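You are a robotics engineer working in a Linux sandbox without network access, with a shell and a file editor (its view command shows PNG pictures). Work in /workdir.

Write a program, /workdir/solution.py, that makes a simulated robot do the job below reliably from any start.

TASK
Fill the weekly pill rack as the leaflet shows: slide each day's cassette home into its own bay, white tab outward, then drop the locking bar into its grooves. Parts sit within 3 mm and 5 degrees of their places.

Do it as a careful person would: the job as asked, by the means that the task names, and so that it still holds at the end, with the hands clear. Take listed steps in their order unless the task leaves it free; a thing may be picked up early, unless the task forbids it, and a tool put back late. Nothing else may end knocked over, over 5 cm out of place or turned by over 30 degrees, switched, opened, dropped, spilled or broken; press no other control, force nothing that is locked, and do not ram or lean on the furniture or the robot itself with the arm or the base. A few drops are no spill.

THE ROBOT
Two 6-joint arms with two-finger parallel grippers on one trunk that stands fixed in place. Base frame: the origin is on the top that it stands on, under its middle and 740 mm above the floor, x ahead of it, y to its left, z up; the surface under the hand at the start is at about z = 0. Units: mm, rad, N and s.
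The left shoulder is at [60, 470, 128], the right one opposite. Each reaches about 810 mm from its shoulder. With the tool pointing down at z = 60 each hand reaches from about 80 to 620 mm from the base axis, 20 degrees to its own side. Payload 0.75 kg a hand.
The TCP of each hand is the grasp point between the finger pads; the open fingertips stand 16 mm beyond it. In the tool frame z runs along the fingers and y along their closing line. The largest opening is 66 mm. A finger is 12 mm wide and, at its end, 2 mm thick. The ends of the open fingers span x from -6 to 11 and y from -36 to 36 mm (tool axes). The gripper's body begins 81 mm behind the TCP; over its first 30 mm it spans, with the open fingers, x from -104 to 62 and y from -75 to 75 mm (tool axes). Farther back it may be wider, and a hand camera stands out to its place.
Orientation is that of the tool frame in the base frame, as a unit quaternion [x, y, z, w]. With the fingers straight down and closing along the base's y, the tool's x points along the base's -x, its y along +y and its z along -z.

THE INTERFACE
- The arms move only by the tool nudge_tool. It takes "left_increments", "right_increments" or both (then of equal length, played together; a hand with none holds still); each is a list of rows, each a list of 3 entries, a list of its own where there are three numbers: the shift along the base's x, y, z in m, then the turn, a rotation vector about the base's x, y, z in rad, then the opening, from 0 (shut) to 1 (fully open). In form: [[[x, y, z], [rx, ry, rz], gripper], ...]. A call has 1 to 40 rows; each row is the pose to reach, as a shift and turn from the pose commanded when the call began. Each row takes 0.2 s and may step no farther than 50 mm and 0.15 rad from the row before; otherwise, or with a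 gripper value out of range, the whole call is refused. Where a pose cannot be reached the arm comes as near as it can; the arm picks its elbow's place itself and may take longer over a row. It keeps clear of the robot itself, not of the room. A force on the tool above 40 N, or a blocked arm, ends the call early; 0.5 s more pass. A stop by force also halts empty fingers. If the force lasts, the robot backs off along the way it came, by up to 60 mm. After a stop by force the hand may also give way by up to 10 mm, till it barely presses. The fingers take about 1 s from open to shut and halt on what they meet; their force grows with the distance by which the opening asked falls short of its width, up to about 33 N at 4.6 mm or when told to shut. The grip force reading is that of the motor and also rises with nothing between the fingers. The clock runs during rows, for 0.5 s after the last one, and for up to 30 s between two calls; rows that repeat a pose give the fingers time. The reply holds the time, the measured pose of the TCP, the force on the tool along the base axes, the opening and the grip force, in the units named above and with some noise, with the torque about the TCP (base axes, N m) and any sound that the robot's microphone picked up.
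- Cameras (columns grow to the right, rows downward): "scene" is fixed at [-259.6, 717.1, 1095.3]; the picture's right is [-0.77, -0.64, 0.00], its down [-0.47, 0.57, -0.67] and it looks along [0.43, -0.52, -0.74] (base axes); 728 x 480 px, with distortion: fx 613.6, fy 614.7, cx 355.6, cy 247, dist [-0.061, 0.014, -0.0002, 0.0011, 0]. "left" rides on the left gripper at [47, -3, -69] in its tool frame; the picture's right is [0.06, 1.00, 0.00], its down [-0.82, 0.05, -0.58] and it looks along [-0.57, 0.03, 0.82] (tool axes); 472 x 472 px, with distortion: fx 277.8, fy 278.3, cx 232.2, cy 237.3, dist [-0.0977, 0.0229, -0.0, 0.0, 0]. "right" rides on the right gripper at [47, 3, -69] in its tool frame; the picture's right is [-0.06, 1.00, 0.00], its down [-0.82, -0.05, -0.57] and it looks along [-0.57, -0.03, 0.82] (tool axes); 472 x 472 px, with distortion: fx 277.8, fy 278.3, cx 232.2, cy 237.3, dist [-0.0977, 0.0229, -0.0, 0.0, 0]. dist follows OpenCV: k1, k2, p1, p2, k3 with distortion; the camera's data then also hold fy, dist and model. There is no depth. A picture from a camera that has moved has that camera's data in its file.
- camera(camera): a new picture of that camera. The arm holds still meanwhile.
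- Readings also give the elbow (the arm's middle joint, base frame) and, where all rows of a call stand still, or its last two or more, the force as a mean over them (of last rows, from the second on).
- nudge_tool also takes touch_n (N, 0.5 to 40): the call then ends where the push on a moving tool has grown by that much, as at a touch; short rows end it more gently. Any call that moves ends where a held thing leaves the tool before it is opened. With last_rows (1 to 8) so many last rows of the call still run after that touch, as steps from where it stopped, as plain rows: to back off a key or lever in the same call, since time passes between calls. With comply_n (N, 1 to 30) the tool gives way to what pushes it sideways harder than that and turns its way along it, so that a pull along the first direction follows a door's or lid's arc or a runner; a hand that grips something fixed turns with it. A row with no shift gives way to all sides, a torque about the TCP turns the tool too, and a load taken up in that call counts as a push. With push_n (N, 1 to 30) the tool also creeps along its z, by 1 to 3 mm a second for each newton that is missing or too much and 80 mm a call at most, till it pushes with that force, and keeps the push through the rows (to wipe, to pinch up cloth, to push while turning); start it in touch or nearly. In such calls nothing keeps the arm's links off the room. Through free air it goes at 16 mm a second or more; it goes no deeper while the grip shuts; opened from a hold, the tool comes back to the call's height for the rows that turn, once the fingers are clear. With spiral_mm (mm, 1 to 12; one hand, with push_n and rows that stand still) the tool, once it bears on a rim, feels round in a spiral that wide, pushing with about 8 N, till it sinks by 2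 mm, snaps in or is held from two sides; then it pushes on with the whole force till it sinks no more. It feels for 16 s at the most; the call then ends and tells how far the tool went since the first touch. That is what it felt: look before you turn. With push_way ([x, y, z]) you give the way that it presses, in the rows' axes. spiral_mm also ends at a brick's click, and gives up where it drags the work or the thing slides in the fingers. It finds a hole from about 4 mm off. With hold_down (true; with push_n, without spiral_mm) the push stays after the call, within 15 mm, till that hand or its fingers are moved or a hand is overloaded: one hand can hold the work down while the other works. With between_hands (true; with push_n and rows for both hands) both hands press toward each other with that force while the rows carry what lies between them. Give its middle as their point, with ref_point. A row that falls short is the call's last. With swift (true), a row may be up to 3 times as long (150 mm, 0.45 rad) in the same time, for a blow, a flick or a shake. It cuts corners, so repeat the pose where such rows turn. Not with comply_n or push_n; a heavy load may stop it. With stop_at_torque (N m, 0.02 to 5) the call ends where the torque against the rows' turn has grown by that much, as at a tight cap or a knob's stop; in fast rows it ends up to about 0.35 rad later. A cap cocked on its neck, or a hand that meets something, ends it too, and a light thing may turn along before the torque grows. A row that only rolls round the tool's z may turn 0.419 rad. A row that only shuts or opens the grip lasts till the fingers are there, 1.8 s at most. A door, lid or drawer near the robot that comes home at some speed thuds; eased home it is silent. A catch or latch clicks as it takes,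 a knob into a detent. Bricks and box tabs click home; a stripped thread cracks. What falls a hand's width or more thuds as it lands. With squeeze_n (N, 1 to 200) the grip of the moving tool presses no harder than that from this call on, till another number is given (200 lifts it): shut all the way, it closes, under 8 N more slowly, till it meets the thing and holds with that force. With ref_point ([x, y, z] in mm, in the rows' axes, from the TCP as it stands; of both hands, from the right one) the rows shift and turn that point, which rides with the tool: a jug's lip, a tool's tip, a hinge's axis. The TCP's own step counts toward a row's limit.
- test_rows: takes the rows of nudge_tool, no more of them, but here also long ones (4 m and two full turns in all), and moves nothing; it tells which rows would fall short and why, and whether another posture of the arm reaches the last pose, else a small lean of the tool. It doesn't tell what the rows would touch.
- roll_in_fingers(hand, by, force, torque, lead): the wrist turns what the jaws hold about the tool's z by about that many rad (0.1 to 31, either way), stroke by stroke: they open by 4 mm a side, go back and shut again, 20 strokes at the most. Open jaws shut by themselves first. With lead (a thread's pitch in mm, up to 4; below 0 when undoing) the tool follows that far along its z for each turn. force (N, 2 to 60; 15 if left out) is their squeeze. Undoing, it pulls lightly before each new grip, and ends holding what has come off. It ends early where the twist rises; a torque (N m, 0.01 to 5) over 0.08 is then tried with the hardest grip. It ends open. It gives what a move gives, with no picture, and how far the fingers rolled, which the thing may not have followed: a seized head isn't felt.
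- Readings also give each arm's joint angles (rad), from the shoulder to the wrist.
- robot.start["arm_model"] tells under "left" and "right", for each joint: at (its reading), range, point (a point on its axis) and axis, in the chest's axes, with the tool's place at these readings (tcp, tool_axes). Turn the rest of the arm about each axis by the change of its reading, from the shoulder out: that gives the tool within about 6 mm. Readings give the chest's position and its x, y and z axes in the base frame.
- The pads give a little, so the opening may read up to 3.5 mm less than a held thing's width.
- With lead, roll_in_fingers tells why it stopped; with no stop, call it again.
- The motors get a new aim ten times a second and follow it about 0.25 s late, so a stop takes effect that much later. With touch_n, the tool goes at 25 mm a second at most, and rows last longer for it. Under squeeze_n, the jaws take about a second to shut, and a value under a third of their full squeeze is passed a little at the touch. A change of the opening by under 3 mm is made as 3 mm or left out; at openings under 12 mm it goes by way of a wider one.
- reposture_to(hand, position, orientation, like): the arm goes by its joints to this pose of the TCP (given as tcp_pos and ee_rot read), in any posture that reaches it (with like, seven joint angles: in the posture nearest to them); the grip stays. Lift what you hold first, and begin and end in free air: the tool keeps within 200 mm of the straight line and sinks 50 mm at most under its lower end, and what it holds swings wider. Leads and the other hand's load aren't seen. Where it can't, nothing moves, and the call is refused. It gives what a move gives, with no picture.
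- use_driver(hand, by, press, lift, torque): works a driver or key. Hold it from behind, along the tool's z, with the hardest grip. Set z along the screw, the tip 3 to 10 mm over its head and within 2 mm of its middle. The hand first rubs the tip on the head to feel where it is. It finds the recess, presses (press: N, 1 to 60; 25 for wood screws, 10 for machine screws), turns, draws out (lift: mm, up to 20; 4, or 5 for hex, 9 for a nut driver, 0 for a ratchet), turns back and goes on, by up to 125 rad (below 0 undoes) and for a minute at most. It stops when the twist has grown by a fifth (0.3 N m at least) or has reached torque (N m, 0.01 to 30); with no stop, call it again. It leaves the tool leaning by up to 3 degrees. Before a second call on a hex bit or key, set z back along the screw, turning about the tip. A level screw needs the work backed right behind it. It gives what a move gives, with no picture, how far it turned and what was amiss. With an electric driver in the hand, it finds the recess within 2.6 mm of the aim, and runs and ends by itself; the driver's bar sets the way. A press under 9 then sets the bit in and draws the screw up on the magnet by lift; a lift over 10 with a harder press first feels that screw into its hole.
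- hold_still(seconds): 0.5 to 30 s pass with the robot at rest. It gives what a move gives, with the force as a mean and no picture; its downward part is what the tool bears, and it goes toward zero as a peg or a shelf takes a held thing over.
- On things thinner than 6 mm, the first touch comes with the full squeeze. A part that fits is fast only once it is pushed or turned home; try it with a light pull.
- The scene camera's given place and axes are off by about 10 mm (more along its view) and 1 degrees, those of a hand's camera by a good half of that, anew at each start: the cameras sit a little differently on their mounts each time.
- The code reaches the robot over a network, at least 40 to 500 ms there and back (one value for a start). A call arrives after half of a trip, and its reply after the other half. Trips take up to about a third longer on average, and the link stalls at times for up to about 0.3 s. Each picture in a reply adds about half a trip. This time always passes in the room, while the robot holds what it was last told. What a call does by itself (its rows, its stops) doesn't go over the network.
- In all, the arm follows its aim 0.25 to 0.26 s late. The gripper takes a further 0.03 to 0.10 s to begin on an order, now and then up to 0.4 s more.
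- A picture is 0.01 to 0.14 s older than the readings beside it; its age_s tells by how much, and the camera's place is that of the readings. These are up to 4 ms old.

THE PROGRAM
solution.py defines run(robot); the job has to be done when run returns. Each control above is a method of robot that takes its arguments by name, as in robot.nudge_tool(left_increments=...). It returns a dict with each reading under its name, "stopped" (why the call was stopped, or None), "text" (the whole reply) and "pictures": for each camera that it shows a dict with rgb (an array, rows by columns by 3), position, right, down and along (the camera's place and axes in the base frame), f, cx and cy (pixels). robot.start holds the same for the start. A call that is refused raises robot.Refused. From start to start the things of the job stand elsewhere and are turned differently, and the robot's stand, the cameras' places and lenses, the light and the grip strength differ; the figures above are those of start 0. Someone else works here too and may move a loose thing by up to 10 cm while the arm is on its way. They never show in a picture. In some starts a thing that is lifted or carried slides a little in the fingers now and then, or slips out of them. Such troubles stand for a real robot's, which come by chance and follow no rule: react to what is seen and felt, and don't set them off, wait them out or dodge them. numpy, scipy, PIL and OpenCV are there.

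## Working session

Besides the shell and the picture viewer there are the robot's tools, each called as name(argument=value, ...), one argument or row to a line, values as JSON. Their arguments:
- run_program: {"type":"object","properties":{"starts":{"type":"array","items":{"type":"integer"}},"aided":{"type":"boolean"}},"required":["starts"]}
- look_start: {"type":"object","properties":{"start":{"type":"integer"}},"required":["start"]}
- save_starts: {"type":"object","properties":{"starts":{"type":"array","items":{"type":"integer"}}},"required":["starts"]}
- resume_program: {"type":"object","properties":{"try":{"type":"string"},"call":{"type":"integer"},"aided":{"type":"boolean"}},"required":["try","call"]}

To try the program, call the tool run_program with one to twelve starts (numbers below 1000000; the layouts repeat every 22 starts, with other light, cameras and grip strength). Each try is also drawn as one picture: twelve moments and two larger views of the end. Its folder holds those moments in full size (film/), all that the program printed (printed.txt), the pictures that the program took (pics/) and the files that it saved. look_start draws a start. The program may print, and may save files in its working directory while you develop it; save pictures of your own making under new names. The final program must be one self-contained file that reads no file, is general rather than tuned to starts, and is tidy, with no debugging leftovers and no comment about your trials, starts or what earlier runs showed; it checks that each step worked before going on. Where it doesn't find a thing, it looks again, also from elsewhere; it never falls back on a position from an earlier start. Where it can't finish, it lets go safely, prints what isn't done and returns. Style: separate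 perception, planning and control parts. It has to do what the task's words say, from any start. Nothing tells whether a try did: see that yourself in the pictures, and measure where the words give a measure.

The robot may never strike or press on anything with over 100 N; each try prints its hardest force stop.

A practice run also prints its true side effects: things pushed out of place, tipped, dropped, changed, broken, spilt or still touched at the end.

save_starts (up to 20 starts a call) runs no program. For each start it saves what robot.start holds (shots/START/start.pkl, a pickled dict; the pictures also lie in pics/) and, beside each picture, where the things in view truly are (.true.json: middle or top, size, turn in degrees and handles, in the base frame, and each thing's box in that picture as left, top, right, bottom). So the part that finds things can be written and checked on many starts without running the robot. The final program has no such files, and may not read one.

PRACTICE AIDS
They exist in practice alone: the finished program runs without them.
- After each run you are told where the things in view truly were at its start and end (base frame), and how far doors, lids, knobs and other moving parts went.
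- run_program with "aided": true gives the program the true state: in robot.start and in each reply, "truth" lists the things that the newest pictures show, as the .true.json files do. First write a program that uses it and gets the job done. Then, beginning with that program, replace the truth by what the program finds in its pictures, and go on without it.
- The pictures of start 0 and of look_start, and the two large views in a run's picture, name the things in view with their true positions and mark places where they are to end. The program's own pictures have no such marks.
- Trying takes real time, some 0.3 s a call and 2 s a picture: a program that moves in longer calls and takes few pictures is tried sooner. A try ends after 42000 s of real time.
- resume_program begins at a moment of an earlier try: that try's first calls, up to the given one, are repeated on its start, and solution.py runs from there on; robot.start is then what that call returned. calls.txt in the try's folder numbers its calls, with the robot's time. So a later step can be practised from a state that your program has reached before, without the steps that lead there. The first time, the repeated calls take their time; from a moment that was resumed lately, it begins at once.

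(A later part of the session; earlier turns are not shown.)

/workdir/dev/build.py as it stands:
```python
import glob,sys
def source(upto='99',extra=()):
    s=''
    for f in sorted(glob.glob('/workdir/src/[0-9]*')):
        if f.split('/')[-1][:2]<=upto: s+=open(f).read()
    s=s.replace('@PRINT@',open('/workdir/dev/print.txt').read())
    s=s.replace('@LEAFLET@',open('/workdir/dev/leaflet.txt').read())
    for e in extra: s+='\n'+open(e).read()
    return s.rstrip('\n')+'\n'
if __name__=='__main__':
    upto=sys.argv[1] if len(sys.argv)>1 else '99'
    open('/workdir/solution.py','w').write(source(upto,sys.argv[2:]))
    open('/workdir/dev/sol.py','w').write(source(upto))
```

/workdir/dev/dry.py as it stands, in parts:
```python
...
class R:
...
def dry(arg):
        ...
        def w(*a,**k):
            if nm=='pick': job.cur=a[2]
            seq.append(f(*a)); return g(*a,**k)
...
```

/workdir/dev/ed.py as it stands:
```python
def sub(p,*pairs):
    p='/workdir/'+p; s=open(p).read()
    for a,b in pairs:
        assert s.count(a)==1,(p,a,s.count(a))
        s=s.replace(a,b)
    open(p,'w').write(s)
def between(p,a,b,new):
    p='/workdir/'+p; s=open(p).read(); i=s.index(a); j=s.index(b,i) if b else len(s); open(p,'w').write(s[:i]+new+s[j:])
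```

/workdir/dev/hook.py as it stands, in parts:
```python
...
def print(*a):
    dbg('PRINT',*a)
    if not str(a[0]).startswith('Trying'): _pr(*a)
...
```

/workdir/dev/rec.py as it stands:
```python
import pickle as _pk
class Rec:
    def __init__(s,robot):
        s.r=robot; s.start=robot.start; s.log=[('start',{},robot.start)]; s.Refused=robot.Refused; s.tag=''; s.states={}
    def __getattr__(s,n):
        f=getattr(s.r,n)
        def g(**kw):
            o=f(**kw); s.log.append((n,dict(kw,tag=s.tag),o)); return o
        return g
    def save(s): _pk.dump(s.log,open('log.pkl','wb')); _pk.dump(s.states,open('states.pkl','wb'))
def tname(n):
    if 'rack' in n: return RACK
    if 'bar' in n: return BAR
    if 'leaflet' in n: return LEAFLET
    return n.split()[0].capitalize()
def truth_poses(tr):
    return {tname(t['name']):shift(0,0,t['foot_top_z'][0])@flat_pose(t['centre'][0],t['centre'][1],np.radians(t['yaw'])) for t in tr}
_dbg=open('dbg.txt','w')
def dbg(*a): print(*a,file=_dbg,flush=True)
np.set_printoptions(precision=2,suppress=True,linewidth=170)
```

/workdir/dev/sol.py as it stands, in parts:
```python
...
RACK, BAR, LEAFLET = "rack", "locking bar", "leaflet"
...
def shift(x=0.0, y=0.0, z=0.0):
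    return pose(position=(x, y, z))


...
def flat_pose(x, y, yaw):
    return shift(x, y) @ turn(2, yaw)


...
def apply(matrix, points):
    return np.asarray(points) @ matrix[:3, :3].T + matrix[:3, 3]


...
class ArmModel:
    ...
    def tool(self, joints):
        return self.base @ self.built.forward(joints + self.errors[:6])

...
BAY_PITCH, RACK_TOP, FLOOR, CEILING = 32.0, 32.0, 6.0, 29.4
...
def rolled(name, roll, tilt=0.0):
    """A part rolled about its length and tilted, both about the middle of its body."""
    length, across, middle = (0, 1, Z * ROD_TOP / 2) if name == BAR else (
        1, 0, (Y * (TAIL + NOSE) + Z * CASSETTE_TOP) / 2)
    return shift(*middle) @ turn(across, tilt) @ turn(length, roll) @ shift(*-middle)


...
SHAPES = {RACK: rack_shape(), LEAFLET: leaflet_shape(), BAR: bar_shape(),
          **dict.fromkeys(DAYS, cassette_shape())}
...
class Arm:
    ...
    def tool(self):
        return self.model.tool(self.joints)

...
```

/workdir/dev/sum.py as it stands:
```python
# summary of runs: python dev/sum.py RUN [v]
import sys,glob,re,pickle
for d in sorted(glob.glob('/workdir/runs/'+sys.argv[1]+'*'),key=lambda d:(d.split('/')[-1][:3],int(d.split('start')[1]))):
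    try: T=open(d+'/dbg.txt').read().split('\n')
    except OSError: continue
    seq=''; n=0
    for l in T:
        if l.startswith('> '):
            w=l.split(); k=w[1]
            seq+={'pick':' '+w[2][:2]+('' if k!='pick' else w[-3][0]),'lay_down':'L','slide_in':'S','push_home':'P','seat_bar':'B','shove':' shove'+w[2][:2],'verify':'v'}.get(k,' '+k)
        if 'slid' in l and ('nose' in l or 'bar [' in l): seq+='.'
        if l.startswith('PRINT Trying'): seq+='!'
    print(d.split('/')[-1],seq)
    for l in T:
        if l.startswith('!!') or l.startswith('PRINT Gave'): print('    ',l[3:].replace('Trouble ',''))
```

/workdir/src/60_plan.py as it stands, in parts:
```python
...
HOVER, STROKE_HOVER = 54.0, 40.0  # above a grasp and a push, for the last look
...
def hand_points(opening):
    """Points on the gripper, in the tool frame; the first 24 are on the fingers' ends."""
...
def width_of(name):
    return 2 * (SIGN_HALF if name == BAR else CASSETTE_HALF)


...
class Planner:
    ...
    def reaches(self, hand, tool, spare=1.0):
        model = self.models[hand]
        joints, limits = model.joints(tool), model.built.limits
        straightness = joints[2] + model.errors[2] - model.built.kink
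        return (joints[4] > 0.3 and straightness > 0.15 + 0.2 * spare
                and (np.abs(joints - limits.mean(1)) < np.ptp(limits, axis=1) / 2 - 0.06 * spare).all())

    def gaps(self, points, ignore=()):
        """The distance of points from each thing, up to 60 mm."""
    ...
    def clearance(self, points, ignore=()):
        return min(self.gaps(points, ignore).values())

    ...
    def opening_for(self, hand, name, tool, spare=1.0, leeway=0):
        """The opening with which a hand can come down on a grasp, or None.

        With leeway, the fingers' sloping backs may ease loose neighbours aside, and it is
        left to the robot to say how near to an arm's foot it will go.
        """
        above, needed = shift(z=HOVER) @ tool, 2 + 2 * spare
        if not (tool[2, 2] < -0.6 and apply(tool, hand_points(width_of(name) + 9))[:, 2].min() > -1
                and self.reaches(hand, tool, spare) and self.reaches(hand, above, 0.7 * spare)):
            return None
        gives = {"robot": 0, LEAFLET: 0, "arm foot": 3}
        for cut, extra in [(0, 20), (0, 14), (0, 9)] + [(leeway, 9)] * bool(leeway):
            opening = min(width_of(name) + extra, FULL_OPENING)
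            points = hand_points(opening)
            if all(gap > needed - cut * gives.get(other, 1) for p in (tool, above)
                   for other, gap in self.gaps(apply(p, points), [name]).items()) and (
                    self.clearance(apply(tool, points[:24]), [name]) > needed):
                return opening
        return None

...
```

```bash
cd /workdir && cat src/55_watch.py; cat dev/mischief.py; grep -E "MISCHIEF|FOUND|Trouble" runs/019_start2/dbg.txt | head -20; grep -E "MISCHIEF|FOUND|Trouble" runs/019_start12/dbg.txt | head
```

```text
class Watcher:
    """Keeps the map up to date with each picture, and finds what is missing from it."""

    SURPRISING = 30.0  # a fit that is this far from the map means that the thing has moved
    IN_HAND = np.diag([0.4, 0.2, 0.5, 0.004, 0.02, 0.004]) ** 2  # how a held thing slides, in tool axes

    def __init__(self, world):
        self.world = world
        self.loose = list(SHAPES)  # the things that are neither in a hand nor in the rack
        self.hints = {}  # spots where a missing thing may be
        self.lost = set()  # parts that may have fallen
        self.bar_facing = X
        self.load = []  # the thing in the hand that took the newest picture, as a cover

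    def covers(self, name):
        to_camera = inverse(self.world.camera())
        return self.load + [(to_camera @ where, SHAPES[other].boxes)
                            for other, where in self.world.poses.items() if other != name]

    def lose(self, name):
        """Take a thing off the map, and look for it first where it was."""
        self.lost |= {name} & set(PARTS)
        if name in self.world.poses:
            self.hints[name] = [self.world.poses.pop(name)[:2, 3]]

    def see(self, held=None, in_hand=None):
        """Take in the newest view; returns the names of the things that it showed."""
        to_camera = inverse(self.world.view.model.mount)
        self.load = [(to_camera @ in_hand, grown(SHAPES[held].boxes, 1.5))] if held else []
        known = [name for name in self.loose if name in self.world.poses]
        seen = {name for name in known if self._follow(name)}
        return seen | {name for name in self.loose
                       if name not in self.world.poses and self._find(name)}

    def _share_in_view(self, name, where):
        """How much of a thing the newest view would show, and how far away that is."""
        view, shape = self.world.view, SHAPES[name]
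        points = shape.points
        if name == LEAFLET:
            inked = shape.pattern.image > 0.5
            points = np.c_[shape.pattern.x[inked], shape.pattern.y[inked]][::20]
            points = apply(shape.pattern.frame, np.c_[points, np.zeros(len(points))])
        points = apply(where, points)
        shown = view.shows(view.lens.project(points)) & ~covered(points, self.covers(name))
        return shown.mean(), points[shown], np.linalg.norm(points.mean(0))

    def _clear(self, name, where):
        """Whether the newest view is near and steep enough to tell a thing by."""
        share, _, distance = self._share_in_view(name, where)
        if SHAPES[name].printed:
            return share > 0.3
        return share > 0.45 and distance < min(500, 2.2 * self.world.camera()[2, 3])

    def _fit(self, name, starts, uncertainty, reaches):
        leeway = 4 * uncertainty + carried(spread(1, 0.01), starts[0])

        def best(starts, reaches):
            return max((fit_thing(self.world.view, name, start, leeway, reach, self.covers(name))
                        for start in starts for reach in reaches), key=lambda fit: fit.merit)

        fit = best(starts, reaches)
        if name == BAR and fit.matched > 0.3:  # most of its edges also fit when it is off lengthwise
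            fit = best([fit.pose @ shift(x) for x in (0, -8, 8, -18, 18, -32, 32)], [10])
        if name in PARTS and fit.matched > 0.4:
            other = best([fit.pose @ change for change in LOOKALIKES[name]], [8])
            if other.matched > fit.matched + 0.08 and other.seen > 0.8 * fit.seen:
                fit = other
        return fit

    def _follow(self, name):
        world, view = self.world, self.world.view
        where, uncertainty = world.expect(name)
        share, points, distance = self._share_in_view(name, where)
        if share < (0.05 if name == RACK else 0.4) or distance > 600:
            return False
        slopes = view.lens.sensitivity(points[::10], np.full((len(points[::10]), 2), 0.7))
        reach = 3 + 3 * np.sqrt(((slopes @ uncertainty) * slopes).sum(1).max())
        fit = self._fit(name, [where], uncertainty, {np.clip(reach, 6, 12), np.clip(reach, 6, 28)})
        if reach > 20 and not convincing(name, fit):
            tilts = itertools.product((-0.05, 0, 0.05), repeat=2)
            fit = self._fit(name, [turn(0, a) @ turn(1, b) @ where for a, b in tilts], uncertainty, [12])
        bay = BAY_PITCH * view.lens.focal[0] / distance
        if (convincing(name, fit, foretold=reach < 0.6 * bay)
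                and not (name in DAYS and self._clear(name, where) and world.poses[name][2, 2] > 0.8
                         and label_at_tail(view, name, fit.pose, self.covers(name)) is False)
                and self._enter(name, fit)):
            return True
        if share > 0.3 and self._find(name):
            return True
        if share > 0.8 and distance < 350 and reach < 12:
            self.lose(name)
        return False

    def _find(self, name):
        view, camera, covers = self.world.view, self.world.camera(), self.covers(name)
        guesses, found = guesses_for(name, view, camera), []
        if name == BAR:
            guesses = [guess @ turn(2, np.pi * (guess[:3, 1] @ self.bar_facing < 0))
                       for guess in guesses]
        for guess in guesses:
            where, uncertainty = self.world.supposing(name, guess, ON_TABLE / 50).expect(name)
            leeway = np.linalg.inv(np.linalg.inv(uncertainty) + np.linalg.inv(carried(ROUGHLY, where)))
            fit = self._fit(name, [where], leeway / 2, (10, 20))
            if convincing(name, fit) and looks_like(view, name, fit.pose, covers):
                if self._clear(name, fit.pose):
                    found.append(fit)
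                elif name not in DAYS:
                    self.hints.setdefault(name, []).append((camera @ fit.pose)[:2, 3])
        if name in self.lost and not any(fit.matched > 0.8 for fit in found):
            found += self._fallen(name, guesses)
        if found and self._enter(name, max(found, key=lambda fit: fit.merit)):
            return True
        if name in DAYS:
            self.hints.setdefault(name, []).extend(colour_patches(view, camera, name)[1][:1])
        return False

    def _fallen(self, name, guesses):
        """Fits of a part that need not lie flat or upright."""
        camera, found = self.world.camera(), []
        for guess in guesses:
            starts = [inverse(camera) @ where for where in fallen_guesses(name, guess, camera)]
            if np.linalg.norm(starts[0][:3, 3]) < 400:
                uncertainty = carried(ASKEW / 4, starts[0])
                fit = self._fit(name, starts, uncertainty, [14])
                fit = self._fit(name, [fit.pose], uncertainty, [8])
                if self._may_be_askew(name, fit) and (
                        name != BAR or looks_like(self.world.view, name, fit.pose, self.covers(name))):
                    found.append(fit)
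        return found

    def _may_be_askew(self, name, fit):
        lowest = apply(self.world.camera() @ fit.pose, SHAPES[name].skin)[:, 2].min()
        return (name in PARTS and fit.matched > 0.65 and fit.seen > 0.5 and -8 < lowest < 42
                and np.linalg.norm(fit.pose[:3, 3]) < 400)

    def _enter(self, name, fit):
        """Add a fit to the map: of the thing where it was, else flat on the table, else askew."""
        world = self.world
        if name not in world.poses or world.surprise(name, fit) > self.SURPRISING:
            seen = world.camera() @ fit.pose
            if world.supposing(name, footprint(seen), ON_TABLE).surprise(name, fit) < self.SURPRISING:
                world.put(name, footprint(seen), ON_TABLE)
            elif self._may_be_askew(name, fit):
                world.put(name, seen, ASKEW)
            else:
                return False
        world.add_thing(name, fit)
        self.hints.pop(name, None)
        self.lost.discard(name)
        if name == BAR:
            self.bar_facing = footprint(world.poses[BAR])[:3, 1]
        return True

    def in_hand(self, name, before):
        """The held thing's pose in the tool frame by the newest view, or None."""
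        view = self.world.view
        to_camera, self.load = inverse(view.model.mount), []

        def best(starts, leeway, reach):
            leeway = carried(leeway * self.IN_HAND, to_camera @ shift(*PADS))
            return max((fit_thing(view, name, to_camera @ start, leeway, reach, self.covers(name), plain)
                        for start in starts for plain in {True, name != BAR}),
                       key=lambda fit: fit.matched)

        fit = best([before], 1, 6)
        if fit.matched < 0.8:
            slides = itertools.product((0, 4, 8, 12, 16), (0, 0.15, -0.15, 0.35, -0.35))
            slid = best([shift(*PADS + z * Z) @ turn(1, angle) @ shift(*-PADS) @ before
                         for z, angle in slides], 40, 10)
            if slid.matched > fit.matched + 0.08 and slid.seen > 0.7 * fit.seen:
                fit = slid
        return view.model.mount @ fit.pose if fit.matched > 0.6 else None

    def in_bay(self, day, depths):
        """A cassette's pose in the rack's frame, looked for at these depths of its bay."""
        view, rack = self.world.view, inverse(self.world.camera()) @ self.world.poses[RACK]
        guided = np.diag([0.7, 4, 0.2, 0.002, 0.002, 0.015]) ** 2
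        found = []
        for depth in depths:
            where = rack @ shift(bay_x(day), depth, FLOOR)
            fit = fit_thing(view, day, where, carried(guided, where), 8, self.covers(day))
            if fit.matched > 0.55:
                found.append((fit.matched * fit.seen, inverse(rack) @ fit.pose))
        return max(found, key=lambda item: item[0])[1] if found else None

    def in_grooves(self):
        """The bar's pose in the rack's frame, looked for all the way up its grooves."""
        rack = inverse(self.world.camera()) @ self.world.poses[RACK]
        guided = np.diag([1, 1.5, 3, 0.05, 0.04, 0.01]) ** 2
        places = [rack @ shift(0, GROOVE, z) for z in np.linspace(FLOOR, POST_TOP, 5)]
        fit = max((fit_thing(self.world.view, BAR, where, carried(guided, where), 10,
                             self.covers(BAR), plain_ground=False) for where in places),
                  key=lambda fit: fit.merit)
        return inverse(rack) @ fit.pose if fit.matched > 0.5 else None


MOST_TROUBLES=12
def _truth(job,name):
    for _,_,o in job.robot.log[::-1]:
        for t in o.get('truth',[]):
            if tname(t['name'])==name: return t['centre'],t.get('size'),t['yaw']
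def _drop(job,arm,kind,rng):
    name=arm.held; P=job.world.poses; dbg('MISCHIEF',name,kind,len(job.robot.log)); job.robot.tag='drop'
    here=arm.tool@arm.in_hand
    if kind=='cover': w=P[RACK]@(at_bay(name,rng.uniform(15,75),-1,40,rng.uniform(-.5,.5)) if name in DAYS else at_grooves(-20,rng.uniform(20,40),.1))
    if kind=='door': w=P[RACK]@fitting_poses(name)[0]
    if kind=='side': w=shift(z=12)@here@rolled(name,rng.choice([-1,1])*(.85 if name in DAYS else .5))
    if kind=='other':
        o=min((k for k in P if k in PARTS),key=lambda k:np.linalg.norm((P[k]-here)[:2,3])); w=pose(here[:3,:3],P[o][:3,3]+(rng.uniform(-15,15),rng.uniform(-15,15),45))
    if kind=='plain': w=here
    t=w@inverse(arm.in_hand)
    if job.planner.reaches(arm.hand,t,.2) and job.planner.clearance(apply(t,job.body(arm)))>1: job.travel(arm,t)
    else: dbg('  (not reachable)')
    arm.grip(width_of(name)+14); arm.grip(0); job.check(arm)
_work=Job.work; _si=Job.slide_in
def _w(self):
    seed=int(self.robot.start['right_tcp_pos'][0]*10); self.rng=rng=np.random.default_rng(seed); self.todo={d:[k] for d,k in zip(DAYS,rng.permutation(['cover','side','other','door']))}
    self.calibrate_cameras(); self.calibrate_cameras=lambda:None; self.find_everything()
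    for kind in rng.permutation(['side','door','cover','other','plain'])[:2]:
        try:
            for _ in range(3):
                if arm:=self.fetch(BAR): _drop(self,arm,kind,rng)
        except Trouble as e: dbg('PRINT Trying',e)
        for _ in range(4):
            try:
                self.recover(); p=self.world.poses[BAR]; dbg('FOUND bar',to_motion(inverse(footprint(p))@p),_truth(self,BAR))
                if p[2,2]>.998 and p[2,3]<2: break
                self.relocate(BAR,True)
            except Trouble as e: dbg('!! Trouble',e)
        else: _pr('bar not recovered'); return
    self.undone=lambda u=self.undone:[n for n in u() if n in DAYS[:4]]; self.rack_is_back=lambda:True
    _work(self)
def _s2(self,arm,day):
    if self.todo.get(day): _drop(self,arm,self.todo[day].pop(),self.rng)
    return _si(self,arm,day)
_fe=Job.fetch
def _f2(self,name):
    p=self.world.poses[name]
    if name in DAYS and not self.todo.get(name,1): dbg('FOUND',name,to_motion(inverse(footprint(p))@p),_truth(self,name))
    return _fe(self,name)
Job.work=_w; Job.slide_in=_s2; Job.fetch=_f2
MISCHIEF locking bar cover 56
FOUND bar [ 0.    0.   32.43  1.49 -0.01  0.  ] ([398.0, -122.0, 37.0], [242.0, 10.0, 44.0], -98.0)
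!! Trouble no way to move the locking bar
FOUND bar [ 0.    0.   32.43  1.49 -0.01  0.  ] ([398.0, -122.0, 37.0], [242.0, 10.0, 44.0], -98.0)
!! Trouble no way to move the locking bar
FOUND bar [ 0.    0.   32.43  1.49 -0.01  0.  ] ([398.0, -122.0, 37.0], [242.0, 10.0, 44.0], -98.0)
!! Trouble no way to move the locking bar
FOUND bar [ 0.    0.   32.43  1.49 -0.01  0.  ] ([398.0, -122.0, 37.0], [242.0, 10.0, 44.0], -98.0)
!! Trouble no way to move the locking bar
MISCHIEF locking bar cover 55
FOUND bar [ 0.    0.   36.13 -1.55 -0.   -0.  ] ([382.0, -153.0, 37.0], [242.0, 10.0, 44.0], -89.0)
!! Trouble no way to move the locking bar
FOUND bar [ 0.    0.   36.13 -1.55 -0.   -0.  ] ([382.0, -153.0, 37.0], [242.0, 10.0, 44.0], -89.0)
!! Trouble no way to move the locking bar
FOUND bar [ 0.    0.   36.13 -1.55 -0.   -0.  ] ([382.0, -153.0, 37.0], [242.0, 10.0, 44.0], -89.0)
!! Trouble no way to move the locking bar
FOUND bar [ 0.    0.   36.13 -1.55 -0.   -0.  ] ([382.0, -153.0, 37.0], [242.0, 10.0, 44.0], -89.0)
!! Trouble no way to move the locking bar
```

```bash
cd /workdir && cat dev/t25.py; grep -n "RACK_TOP\b.*=\|POST_TOP.*=\|SIGN_LOW.*=\|CEILING.*=" src/20_models.in src/00_head.py; cat dev/dry.py | head -70
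```

```text
from dry import *
def lay(name,roll,tilt=0,z=0):
    def prep(job):
        W=job.world; p=W.poses[name]@rolled(name,roll,tilt); W.poses[name]=shift(z=z-apply(p,SHAPES[name].skin)[:,2].min())@p
    return prep
def one(a):
    n,name,roll=a; r=dry((n,0,lay(name,roll))); return r[1],'%s %.1f %s'%(name[:3],roll,r[2])
with Pool(2) as p:
    for ok,s in p.imap(one,[(n,name,r) for n in (0,2,5,8,12,19) for name,r in ((BAR,1.57),(BAR,-1.57),('Tuesday',1.57),('Friday',-1.57))]):
        print(ok,s[:22],[w for w in s[22:].split() if w[:2] in (s[:2],)],s[s.index('['):][:90])
src/20_models.in:8:BAY_PITCH, RACK_TOP, FLOOR, CEILING = 32.0, 32.0, 6.0, 29.4
src/20_models.in:12:POST_INSIDE, POST_FRONT, POST_BACK, POST_TOP = 114.0, -64.4, -45.6, 31.3
src/20_models.in:22:SIGN_HALF, SIGN_THICK, SIGN_LOW, SIGN_TOP = 23.6, 4.1, 28.7, 43.3
# dry run of the task logic with perfect arms and sight: dry.py SHAKE layouts...
from tools import *
from multiprocessing import Pool
LAY=pickle.load(open('/workdir/dev/lay.pkl','rb'))
class R:
    class Refused(Exception): pass
def dry(arg):
    n,shake,prep=arg if len(arg)==3 else (*arg,None); rng=np.random.default_rng(n); r=R(); r.start=pickle.load(open('/workdir/shots/%d/start.pkl'%(n%22),'rb'))
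    job=Job(r); W=job.world; seq=[]; t0=time.time(); worst=[99,'']; foot=[99]
    for k,p in truth_poses(LAY[n%22]).items(): W.put(k,p,ON_TABLE)
    for _ in range(shake):
        k=rng.choice([*DAYS,BAR,RACK])
        for _ in range(50):
            a=rng.uniform(0,7); d=rng.uniform(30,100); p=shift(d*np.cos(a),d*np.sin(a))@W.poses[k]@turn(2,rng.normal(0,.25))
            if job.planner.clearance(apply(p,SHAPES[k].skin),[k])>3 and p[0,3]>100 and any(job.planner.reaches(h,tool_pose(p[:3,3],0,0)) or job.planner.reaches(h,tool_pose(p[:3,3],np.pi/2,0)) for h in HANDS): W.poses[k]=p; break
    if prep: prep(job)
    for arm in job.arms.values():
        def follow(path,learn=True,arm=arm,**o):
            for p in path:
                q=arm.model.joints(p)
                lim=arm.model.built.limits
                if (q<lim[:,0]).any() or (q>lim[:,1]).any(): seq.append('<LIM%s>'%np.argmax((q<lim[:,0])|(q>lim[:,1])))
                if np.abs(q-arm.joints).max()>.5: seq.append('<JUMP>')
                arm.joints=q
                g=job.planner.gaps(apply(p,job.body(arm))); g=min(g['robot'],g[LEAFLET]); foot[0]=min(foot[0],job.planner.gaps(apply(p,hand_points(arm.width)))['arm foot'])
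                if g<worst[0]: worst[:]=g,seq[-1] if seq else ''
            return True
        def grip(opening,arm=arm,**o):
            arm.opening=opening; arm.width=job.cur.width-1 if opening==0 and o.get('squeeze_n',0)>10 else opening; return True
        arm.follow,arm.grip=follow,grip
    def look(arm):
        if not arm.held: arm.grip(FULL_OPENING)
        return set(SHAPES)
    job.look=look; job.calibrate_cameras=job.find_everything=lambda:None; job.watcher.lose=lambda n:None
    job.in_rack=lambda arm:inverse(W.poses[RACK])@arm.tool@arm.in_hand
    def md(day):
        if job.depths[day]==HOME-2: job.depths[day]=min(job.last.end-1-(TAB_END if job.last.height<FLOOR+job.last.heel+3 else TAIL),HOME-.7)
        job.unchecked.remove(day); return True
    job.measure_depth=md; job.measure_bar=lambda:job.unchecked.remove(BAR) or True
    pu=job.push
    def push(name,hand,stroke): job.last=stroke; pu(name,hand,stroke)
    job.push=push; sh=job.shove
    def shove(name,hand,stroke,move):
        m=to_motion(move)*[1,1,0,0,0,rng.uniform(.7,1.3)]+rng.normal(0,1,6)*[2,2,0,0,0,.02]
        def fe(): W.poses[name]=W.poses[name]@from_motion(m)
        job.find_everything=fe
        try: sh(name,hand,stroke,move)
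        finally: job.find_everything=lambda:None
        if name==RACK: seq.append('(%d,%d)'%tuple(separation(np.eye(4),job.rack_moved)*[1,57.3]))
    job.shove=shove
    def wrap(nm,f):
        g=getattr(job,nm,None)
        def w(*a,**k):
            if nm=='pick': job.cur=a[2]
            seq.append(f(*a)); return g(*a,**k)
        if g: setattr(job,nm,w)
    wrap('pick',lambda n,h,g:' '+n[:2]+h[0]); wrap('lay_down',lambda *a:'L'); wrap('slide_in',lambda *a:'S'); wrap('push_home',lambda *a:'P'); wrap('seat_bar',lambda *a:'B'); wrap('shove',lambda n,*a:' >'+n[:2])
    msgs=[]; sol.print=lambda s:msgs.append(s[14:]); sol.MOST_TROUBLES=3
    try: job.work(); [job.withdraw(a) for a in job.arms.values()]
    except Trouble as e: msgs.append('GAVE '+str(e))
    dry.job=job
    return n,not job.undone() and not msgs,'%d %ds gap %.0f %.0f %s %s'%(n,time.time()-t0,worst[0],foot[0],''.join(seq),sorted(set(msgs)))
if __name__=='__main__':
    ns=[int(x) for x in sys.argv[2:]]; quiet=len(ns)==2 and ns[1]>ns[0]+5
    if quiet: ns=range(*ns)
    ok=0
    with Pool(2) as p:
        for n,good,s in p.imap(dry,[(n,int(sys.argv[1])) for n in ns]):
            ok+=good
            if not good or not quiet or '<' in s or n<22 and sys.argv[1]=='0': print(s[:260],flush=True)
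```

```bash
cd /workdir && grep -E "MISCHIEF|FOUND|Trouble|PRINT" runs/019_start19/dbg.txt | cut -c1-170; cat runs/019_start19/printed.txt | tail -3; ls runs/019_start19
```

```text
MISCHIEF locking bar plain 56
PRINT Trying the locking bar slipped out of the fingers
FOUND bar [0.   0.   4.94 1.59 0.01 0.  ] ([238.0, 72.0, 5.0], [242.0, 10.0, 44.0], -124.0)
FOUND bar [ 0.  0.  0. -0.  0. -0.] ([343.0, 217.0, 22.0], [242.0, 10.0, 44.0], -63.0)
MISCHIEF locking bar side 101
PRINT Trying the locking bar slipped out of the fingers
FOUND bar [ 0.  0. -0.  0.  0.  0.] ([262.0, 59.0, 22.0], [242.0, 10.0, 44.0], -123.0)
MISCHIEF Monday other 131
PRINT Trying again: the Monday slipped out of the fingers.
FOUND Monday [ 0.    0.   21.77  0.   -0.02 -0.  ] ([131.0, -178.0, 33.0], [28.0, 110.0, 22.0], 170.0)
FOUND Monday [ 0.  0.  0. -0.  0.  0.] ([221.0, -161.0, 11.0], [28.0, 110.0, 22.0], 178.0)
MISCHIEF Tuesday cover 263
!! Trouble the Tuesday has turned in the fingers call 267
PRINT Trying again: the Tuesday has turned in the fingers.
!! Trouble the Tuesday slipped out of the fingers call 271
PRINT Trying again: the Tuesday slipped out of the fingers.
FOUND Tuesday [ 0.  0. -0. -0. -0.  0.] ([186.0, 253.0, 11.0], [28.0, 110.0, 22.0], -119.0)
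!! Trouble the Tuesday slipped out of the fingers call 283
PRINT Trying again: the Tuesday slipped out of the fingers.
FOUND Tuesday [ 0.  0. -0. -0. -0. -0.] ([237.0, 166.0, 11.0], [28.0, 110.0, 22.0], -116.0)
!! Trouble the Tuesday does not show in its place call 315
PRINT Trying again: the Tuesday does not show in its place.
FOUND Tuesday [ 0.  0.  0.  0.  0. -0.] ([332.0, -24.0, 15.0], [28.0, 110.0, 22.0], -91.0)
MISCHIEF Wednesday side 366
PRINT Trying again: the Wednesday slipped out of the fingers.
FOUND Wednesday [ 0.  0.  0. -0. -0.  0.] ([281.0, -321.0, 11.0], [28.0, 110.0, 22.0], 48.0)
!! Trouble the Wednesday slipped out of the fingers call 381
PRINT Trying again: the Wednesday slipped out of the fingers.
FOUND Wednesday [ 0.  0. -0. -0. -0.  0.] ([302.0, -229.0, 11.0], [28.0, 110.0, 22.0], 33.0)
MISCHIEF Thursday door 427
PRINT Trying again: the Thursday slipped out of the fingers.
FOUND Thursday [ 0.    0.    0.01  0.    0.   -0.  ] ([320.0, -60.0, 14.0], [28.0, 110.0, 22.0], -114.0)
PRINT The rack is filled and locked.
The rack is filled and locked.
calls.txt
dbg.txt
film
film.png
log.pkl
pics
printed.txt
solution.py
states.pkl
```

```bash
cd /workdir && ls runs/019_start19/film | tail -4; python - <<'E'
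import sys; sys.path.insert(0,'dev')
from ed import *
sub('src/60_plan.py',("""        above, needed = shift(z=HOVER) @ tool, 2 + 2 * spare
        if not (tool[2, 2] < -0.6 and apply(tool, hand_points(width_of(name) + 9))[:, 2].min() > -1
                and self.reaches(hand, tool, spare) and self.reaches(hand, above, 0.7 * spare)):
            return None
        gives = {"robot": 0, LEAFLET: 0, "arm foot": 3}
""","""        above, needed = shift(z=HOVER) @ tool, 2 + 2 * spare
        lowest = apply(tool, hand_points(width_of(name) + 9))[:, 2].min()
        if not (tool[2, 2] < -0.6 and lowest > -1
                and self.reaches(hand, tool, spare) and self.reaches(hand, above, 0.7 * spare)):
            return None
        ignore = [name, RACK] if lowest > RACK_TOP - 1.5 else [name]
        gives = {"robot": 0, LEAFLET: 0, "arm foot": 3}
"""),("""self.gaps(apply(p, points), [name]).items()) and (
                    self.clearance(apply(tool, points[:24]), [name]) > needed):""","""self.gaps(apply(p, points), ignore).items()) and (
                    self.clearance(apply(tool, points[:24]), ignore) > needed):"""))
E
python dev/build.py 99 dev/rec.py dev/hook.py; cat > dev/t26.py <<'E'
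from dry import *
def lay(name,roll,y,yaw):
    def prep(job):
        W=job.world; p=W.poses[RACK]@flat_pose(0,y,yaw)@rolled(name,roll,0); W.poses[name]=shift(z=RACK_TOP-apply(p,SHAPES[name].skin)[:,2].min())@p
    return prep
def one(a):
    n,name,roll,y,yaw=a; r=dry((n,0,lay(name,roll,y,yaw))); return r[1],'%s %.1f %s'%(name[:3],roll,r[2])
with Pool(2) as p:
    for ok,s in p.imap(one,[(n,name,r,y,yaw) for n in (2,12,5) for name,r,y,yaw in ((BAR,1.57,20,0),(BAR,-1.57,-10,.1),('Tuesday',1.57,10,.3),('Friday',0,10,1))]):
        print(ok,s[:22],[w for w in s[22:].split() if w[:2] in (s[:2],)],s[s.index('['):][:90])
E
cd dev && python t26.py
```

```text
08_661s.png
09_786s.png
10_922s.png
11_1023s.png
True loc 1.6 2 7s gap 15 32 ['lorL', 'lorB'] []
True loc -1.6 2 7s gap 7 32 ['lorL', 'lorB'] []
True Tue 1.6 2 7s gap 24 32 ['TurL', 'TurSP'] []
True Fri 0.0 2 6s gap 15 32 ['FrrL', 'FrrSP'] []
True loc 1.6 12 7s gap 13 3 ['lorL', 'lorB'] []
True loc -1.6 12 7s gap 12  ['lorL', 'lorB'] []
True Tue 1.6 12 7s gap 13 3 ['TurL', 'TurSP'] []
True Fri 0.0 12 7s gap 13 3 ['FrrL', 'FrrSP'] []
True loc 1.6 5 9s gap 19 6  ['lorL', 'lorB'] []
True loc -1.6 5 9s gap 19 1 ['lorL', 'lorB'] []
True Tue 1.6 5 10s gap 20 1 ['TulL', 'TulSP'] []
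True Fri 0.0 5 10s gap 20 1 ['FrrL', 'FrrSP'] []
```

run_program(
  starts=[5,9,11,6,14,17],
  aided=true,
)

```text
start 5: the program ran to its end; ended at 1055 s after 379 calls; force stops 0; side effects: none; picture: runs/020_start5/film.png
truly, at the start (base frame, mm): weekly pill rack middle [284.0, -60.0, 16.0], turned 174.0 degrees; monday pill cassette middle [233.0, -398.0, 11.0], turned -100.0 degrees; tuesday pill cassette middle [179.0, 262.0, 11.0], turned 110.0 degrees; wednesday pill cassette middle [438.0, -449.0, 11.0], turned 76.0 degrees; thursday pill cassette middle [262.0, 73.0, 11.0], turned -92.0 degrees; friday pill cassette middle [311.0, -263.0, 11.0], turned -131.0 degrees; saturday pill cassette middle [248.0, 160.0, 11.0], turned 93.0 degrees; sunday pill cassette middle [559.0, -332.0, 11.0], turned -58.0 degrees; locking bar middle [358.0, 158.0, 22.0], turned -91.0 degrees; leaflet middle [565.0, -29.0, 133.0], turned -99.0 degrees
truly, at the end (base frame, mm): weekly pill rack middle [280.0, -65.0, 16.0], turned 174.0 degrees; monday pill cassette middle [375.0, -82.0, 17.0], turned 174.0 degrees; tuesday pill cassette middle [343.0, -79.0, 17.0], turned 174.0 degrees; wednesday pill cassette middle [318.0, 41.0, 14.0], turned 180.0 degrees; thursday pill cassette middle [251.0, 242.0, 11.0], turned -98.0 degrees; friday pill cassette middle [311.0, -263.0, 11.0], turned -131.0 degrees; saturday pill cassette middle [248.0, 160.0, 11.0], turned 93.0 degrees; sunday pill cassette middle [559.0, -332.0, 11.0], turned -58.0 degrees; locking bar middle [391.0, 303.0, 22.0], turned -96.0 degrees
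Not done: Wednesday, Thursday, Friday, Saturday, Sunday, locking bar.

start 9: the program ran to its end; ended at 1276 s after 509 calls; force stops 0; side effects: none; picture: runs/020_start9/film.png
truly, at the start (base frame, mm): weekly pill rack middle [343.0, -141.0, 16.0], turned 179.0 degrees; monday pill cassette middle [402.0, -397.0, 11.0], turned -104.0 degrees; tuesday pill cassette middle [314.0, 255.0, 11.0], turned -81.0 degrees; wednesday pill cassette middle [360.0, -565.0, 11.0], turned 8.0 degrees; thursday pill cassette middle [309.0, 25.0, 11.0], turned 155.0 degrees; friday pill cassette middle [198.0, -400.0, 11.0], turned -149.0 degrees; saturday pill cassette middle [167.0, 153.0, 11.0], turned 53.0 degrees; sunday pill cassette middle [325.0, -320.0, 11.0], turned 92.0 degrees; locking bar middle [447.0, 194.0, 22.0], turned -67.0 degrees; leaflet middle [597.0, -158.0, 133.0], turned -86.0 degrees
truly, at the end (base frame, mm): weekly pill rack middle [341.0, -149.0, 16.0], turned 180.0 degrees; monday pill cassette middle [437.0, -157.0, 17.0], turned 180.0 degrees; tuesday pill cassette middle [405.0, -156.0, 17.0], turned 180.0 degrees; thursday pill cassette middle [341.0, -156.0, 17.0], turned 180.0 degrees; friday pill cassette middle [310.0, -156.0, 17.0], turned 180.0 degrees; saturday pill cassette middle [278.0, -156.0, 17.0], turned -180.0 degrees; sunday pill cassette middle [245.0, -156.0, 17.0], turned -180.0 degrees; locking bar middle [342.0, -94.0, 28.0], turned 180.0 degrees; leaflet middle [597.0, -158.0, 133.0], turned -86.0 degrees
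Not done: locking bar.

start 11: the program ran to its end; ended at 770 s after 353 calls; force stops 0; side effects: none; picture: runs/020_start11/film.png
truly, at the start (base frame, mm): weekly pill rack middle [295.0, -144.0, 16.0], turned -163.0 degrees; monday pill cassette middle [114.0, -327.0, 11.0], turned -100.0 degrees; tuesday pill cassette middle [234.0, 277.0, 11.0], turned 52.0 degrees; wednesday pill cassette middle [277.0, -310.0, 11.0], turned 87.0 degrees; thursday pill cassette middle [213.0, 78.0, 11.0], turned 17.0 degrees; friday pill cassette middle [486.0, -433.0, 11.0], turned 132.0 degrees; saturday pill cassette middle [327.0, 79.0, 11.0], turned -146.0 degrees; sunday pill cassette middle [397.0, -344.0, 11.0], turned 4.0 degrees; locking bar middle [406.0, 106.0, 22.0], turned -84.0 degrees; leaflet middle [577.0, -11.0, 133.0], turned -92.0 degrees
truly, at the end (base frame, mm): weekly pill rack middle [292.0, -160.0, 16.0], turned -162.0 degrees; monday pill cassette middle [386.0, -137.0, 17.0], turned -162.0 degrees; tuesday pill cassette middle [356.0, -147.0, 17.0], turned -162.0 degrees; wednesday pill cassette middle [325.0, -158.0, 17.0], turned -162.0 degrees; friday pill cassette middle [264.0, -177.0, 17.0], turned -162.0 degrees; saturday pill cassette middle [233.0, -187.0, 17.0], turned -162.0 degrees; sunday pill cassette middle [203.0, -197.0, 17.0], turned -162.0 degrees; locking bar middle [276.0, -107.0, 28.0], turned -162.0 degrees
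The rack is filled and locked.

start 6: the program ran to its end; ended at 839 s after 404 calls; force stops 0; side effects: none; picture: runs/020_start6/film.png
truly, at the start (base frame, mm): weekly pill rack middle [397.0, -191.0, 16.0], turned -80.0 degrees; monday pill cassette middle [292.0, -533.0, 11.0], turned 124.0 degrees; tuesday pill cassette middle [292.0, 47.0, 11.0], turned 31.0 degrees; wednesday pill cassette middle [177.0, -301.0, 11.0], turned 88.0 degrees; thursday pill cassette middle [157.0, -93.0, 11.0], turned 84.0 degrees; friday pill cassette middle [231.0, -425.0, 11.0], turned -94.0 degrees; saturday pill cassette middle [165.0, 131.0, 11.0], turned -59.0 degrees; sunday pill cassette middle [371.0, -420.0, 11.0], turned 38.0 degrees; locking bar middle [433.0, 94.0, 22.0], turned -74.0 degrees; leaflet middle [617.0, -69.0, 133.0], turned -94.0 degrees
truly, at the end (base frame, mm): weekly pill rack middle [411.0, -193.0, 16.0], turned -79.0 degrees; monday pill cassette middle [400.0, -96.0, 17.0], turned -79.0 degrees; tuesday pill cassette middle [406.0, -128.0, 17.0], turned -79.0 degrees; wednesday pill cassette middle [412.0, -159.0, 17.0], turned -79.0 degrees; thursday pill cassette middle [418.0, -191.0, 17.0], turned -79.0 degrees; friday pill cassette middle [424.0, -222.0, 17.0], turned -79.0 degrees; saturday pill cassette middle [430.0, -254.0, 17.0], turned -79.0 degrees; sunday pill cassette middle [436.0, -286.0, 17.0], turned -79.0 degrees; locking bar middle [357.0, -202.0, 28.0], turned -79.0 degrees
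The rack is filled and locked.

start 14: the program ran to its end; ended at 865 s after 423 calls; force stops 0; side effects: none; picture: runs/020_start14/film.png
truly, at the start (base frame, mm): weekly pill rack middle [410.0, -99.0, 16.0], turned -93.0 degrees; monday pill cassette middle [351.0, -456.0, 11.0], turned -144.0 degrees; tuesday pill cassette middle [197.0, 9.0, 11.0], turned -165.0 degrees; wednesday pill cassette middle [238.0, -301.0, 11.0], turned 76.0 degrees; thursday pill cassette middle [296.0, -3.0, 11.0], turned -5.0 degrees; friday pill cassette middle [189.0, -126.0, 11.0], turned 39.0 degrees; saturday pill cassette middle [207.0, 214.0, 11.0], turned -49.0 degrees; sunday pill cassette middle [456.0, -306.0, 11.0], turned 118.0 degrees; locking bar middle [388.0, 227.0, 22.0], turned -110.0 degrees; leaflet middle [616.0, -1.0, 133.0], turned -93.0 degrees
truly, at the end (base frame, mm): weekly pill rack middle [447.0, -39.0, 16.0], turned -92.0 degrees; monday pill cassette middle [459.0, 57.0, 17.0], turned -92.0 degrees; tuesday pill cassette middle [458.0, 24.0, 17.0], turned -92.0 degrees; wednesday pill cassette middle [457.0, -7.0, 17.0], turned -92.0 degrees; friday pill cassette middle [454.0, -71.0, 17.0], turned -92.0 degrees; saturday pill cassette middle [452.0, -104.0, 17.0], turned -92.0 degrees; sunday pill cassette middle [451.0, -135.0, 17.0], turned -92.0 degrees; locking bar middle [392.0, -36.0, 28.0], turned -92.0 degrees
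The rack is filled and locked.

start 17: the program ran to its end; ended at 890 s after 401 calls; force stops 0; side effects: none; picture: runs/020_start17/film.png
truly, at the start (base frame, mm): weekly pill rack middle [373.0, -89.0, 16.0], turned -88.0 degrees; monday pill cassette middle [179.0, -284.0, 11.0], turned -82.0 degrees; tuesday pill cassette middle [215.0, -31.0, 11.0], turned -46.0 degrees; wednesday pill cassette middle [231.0, -178.0, 11.0], turned 149.0 degrees; thursday pill cassette middle [203.0, 254.0, 11.0], turned 120.0 degrees; friday pill cassette middle [222.0, -454.0, 11.0], turned -114.0 degrees; saturday pill cassette middle [556.0, 212.0, 11.0], turned -155.0 degrees; sunday pill cassette middle [346.0, -287.0, 11.0], turned -59.0 degrees; locking bar middle [351.0, 223.0, 22.0], turned -102.0 degrees; leaflet middle [615.0, -114.0, 133.0], turned -92.0 degrees
truly, at the end (base frame, mm): weekly pill rack middle [396.0, -82.0, 16.0], turned -83.0 degrees; monday pill cassette middle [392.0, 14.0, 17.0], turned -83.0 degrees; tuesday pill cassette middle [396.0, -18.0, 17.0], turned -83.0 degrees; wednesday pill cassette middle [400.0, -50.0, 17.0], turned -83.0 degrees; thursday pill cassette middle [404.0, -82.0, 17.0], turned -83.0 degrees; locking bar middle [342.0, -89.0, 28.0], turned -83.0 degrees
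The rack is filled and locked.
```

```bash
cd /workdir; python dev/sum.py 020; cat dev/hook.py
```

```text
020_start5  lolL MorS....Pv TulS...Pv ThlL WerS...!L Wer! WerS..!L WerS..!L WerS..!L WerS..!L WerS..!L WerS..!L WerS..!
     the rack is not where it was call 155
     the fingers did not close on the Wednesday call 174
     the rack is not where it was call 196
     the rack is not where it was call 223
     the rack is not where it was call 253
     the rack is not where it was call 288
     the rack is not where it was call 318
     the rack is not where it was call 346
     the rack is not where it was call 376
020_start6  MorS....Pv TurS...Pv WerS....Pv ThrS......Pv FrrS..!L Frr! FrrS...Pv Sar! SarS...Pv SurS...PvvvPvvvvvvvvvvvvv lolL lorB.....
     the rack is not where it was call 191
     the Friday slipped out of the fingers call 208
     the fingers met something above the Saturday call 246
020_start9  shovera MorS...PvPv TulL TurS...Pv WerS...Pv ThlL ThrS...Pv Frr! FrrL FrrS...Pv SalS...Pv SurS...PvvPvvvvvvvvvPvvvvvvvvvvvvv lolL lorB..... shoverav!v!v!v!v!v!v!v!
     the fingers did not close on the Friday call 234
     the rack is not where it was call 480
     the rack is not where it was call 484
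     the rack is not where it was call 488
     the rack is not where it was call 492
     the rack is not where it was call 496
     the rack is not where it was call 500
     the rack is not where it was call 504
     the rack is not where it was call 508
020_start11  SalL MorL MorS...Pv TulS...Pv WerS...Pv ThrS......Pv FrrS...Pv SalS...Pv SurS......Pvvvvvvvv lolB......
020_start14  ThrL MorS!L MorL MolS...Pv TulS! TulS...Pv WerS......Pv ThrS...Pv FrrS...Pv SalL SarS......Pv SurL SurS...Pvvvvvvvv lolB......
     the rack is not where it was call 56
     the Tuesday slipped out of the fingers call 124
020_start17  TurL MorS...Pv TurS.....Pv Wer! Wer! WerL WerS...Pv ThlL ThrS...Pv FrrL FrrS....Pv SalL SarS....Pv SurS...Pvvvvvvvv lolL lorB......
     the Wednesday has to be approached anew call 110
     the Wednesday has to be approached anew call 112
def _wrap(cls,n,show=None):
    f=getattr(cls,n)
    def g(self,*a,**k):
        d=' '.join(x if isinstance(x,str) else getattr(x,'hand','') for x in a)
        r=self.robot; old=r.tag; r.tag=n+' '+d; dbg('>',n,d,'call',len(r.log)-1)
        try: return f(self,*a,**k)
        except Trouble as e:
            if not hasattr(e,'told'): e.told=1; dbg('!! Trouble',e,'call',len(r.log)-1)
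            raise
        finally: r.tag=old
    setattr(cls,n,g)
for _n in 'pick lay_down slide_in push_home seat_bar shove verify stand_up'.split():
    if hasattr(Job,_n): _wrap(Job,_n)
_look=Job.look
def _l(self,arm):
    r=self.robot; before=set(self.world.poses); ih=arm.in_hand
    try: seen=_look(self,arm)
    finally: r.states[len(r.log)-1]=({h:m.errors for h,m in self.world.models.items()},dict(self.world.poses),self.world.jitter,arm.held,arm.in_hand,dict(self.depths),self.world.covariance.astype('f4'))
    s='  look#%d %s %s'%(len(r.log)-1,arm.hand[0],','.join(n[:3] for n in seen))
    if before-set(self.world.poses): s+=' LOST '+str(before-set(self.world.poses))
    if arm.held:
        s+=' slid '+str((to_motion(inverse(ih)@arm.in_hand)*[1,1,1,1e3,1e3,1e3]).round(1))
        if RACK in seen and not r.tag.startswith('lay'):
            w=self.in_rack(arm)
            if arm.held in DAYS: s+=' nose '+str((to_motion(w@shift(0,NOSE))*[1,1,1,1e3,1e3,1e3]-[bay_x(arm.held),MOUTH,FLOOR,0,0,0]).round(1))
            else: s+=' bar '+str((to_motion(w)*[1,1,1,1e3,1e3,1e3]-[0,GROOVE,POST_TOP,0,0,0]).round(1))
    dbg(s); return seen
Job.look=_l
_md=Job.measure_depth
def _m(self,day,*a):
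    r=_md(self,day,*a); dbg('  depth',day,round(self.depths.get(day,-999),1),'rack',self.world.poses[RACK][:2,3].round(1),round(np.degrees(yaw_of(self.world.poses[RACK])),1)); return r
Job.measure_depth=_m
_ig=Watcher.in_grooves
def _g(self):
    w=_ig(self); dbg('  grooves',None if w is None else (to_motion(w)*[1,1,1,1e3,1e3,1e3]).round(1)); return w
Watcher.in_grooves=_g
_st=Arm.swing_through
def _s(self,vias):
    r=_st(self,vias); e=to_motion(self.tool@inverse(vias[-1])); m=(self.tool-vias[-1])[:3,3]
    dbg('  swing',self.hand[0],len(vias),'z',round(max(v[2,3] for v in vias[:-1])),'miss',m.round(1),(e[3:]*1e3).round()); return r
Arm.swing_through=_s
_pr=print
def print(*a):
    dbg('PRINT',*a)
    if not str(a[0]).startswith('Trying'): _pr(*a)
def dbg(*a): _pr(*a,file=_dbg,flush=True)
_run0=run
def run(robot):
    robot=Rec(robot)
    try: _run0(robot)
    finally: robot.save()
MOST_TROUBLES=8
```

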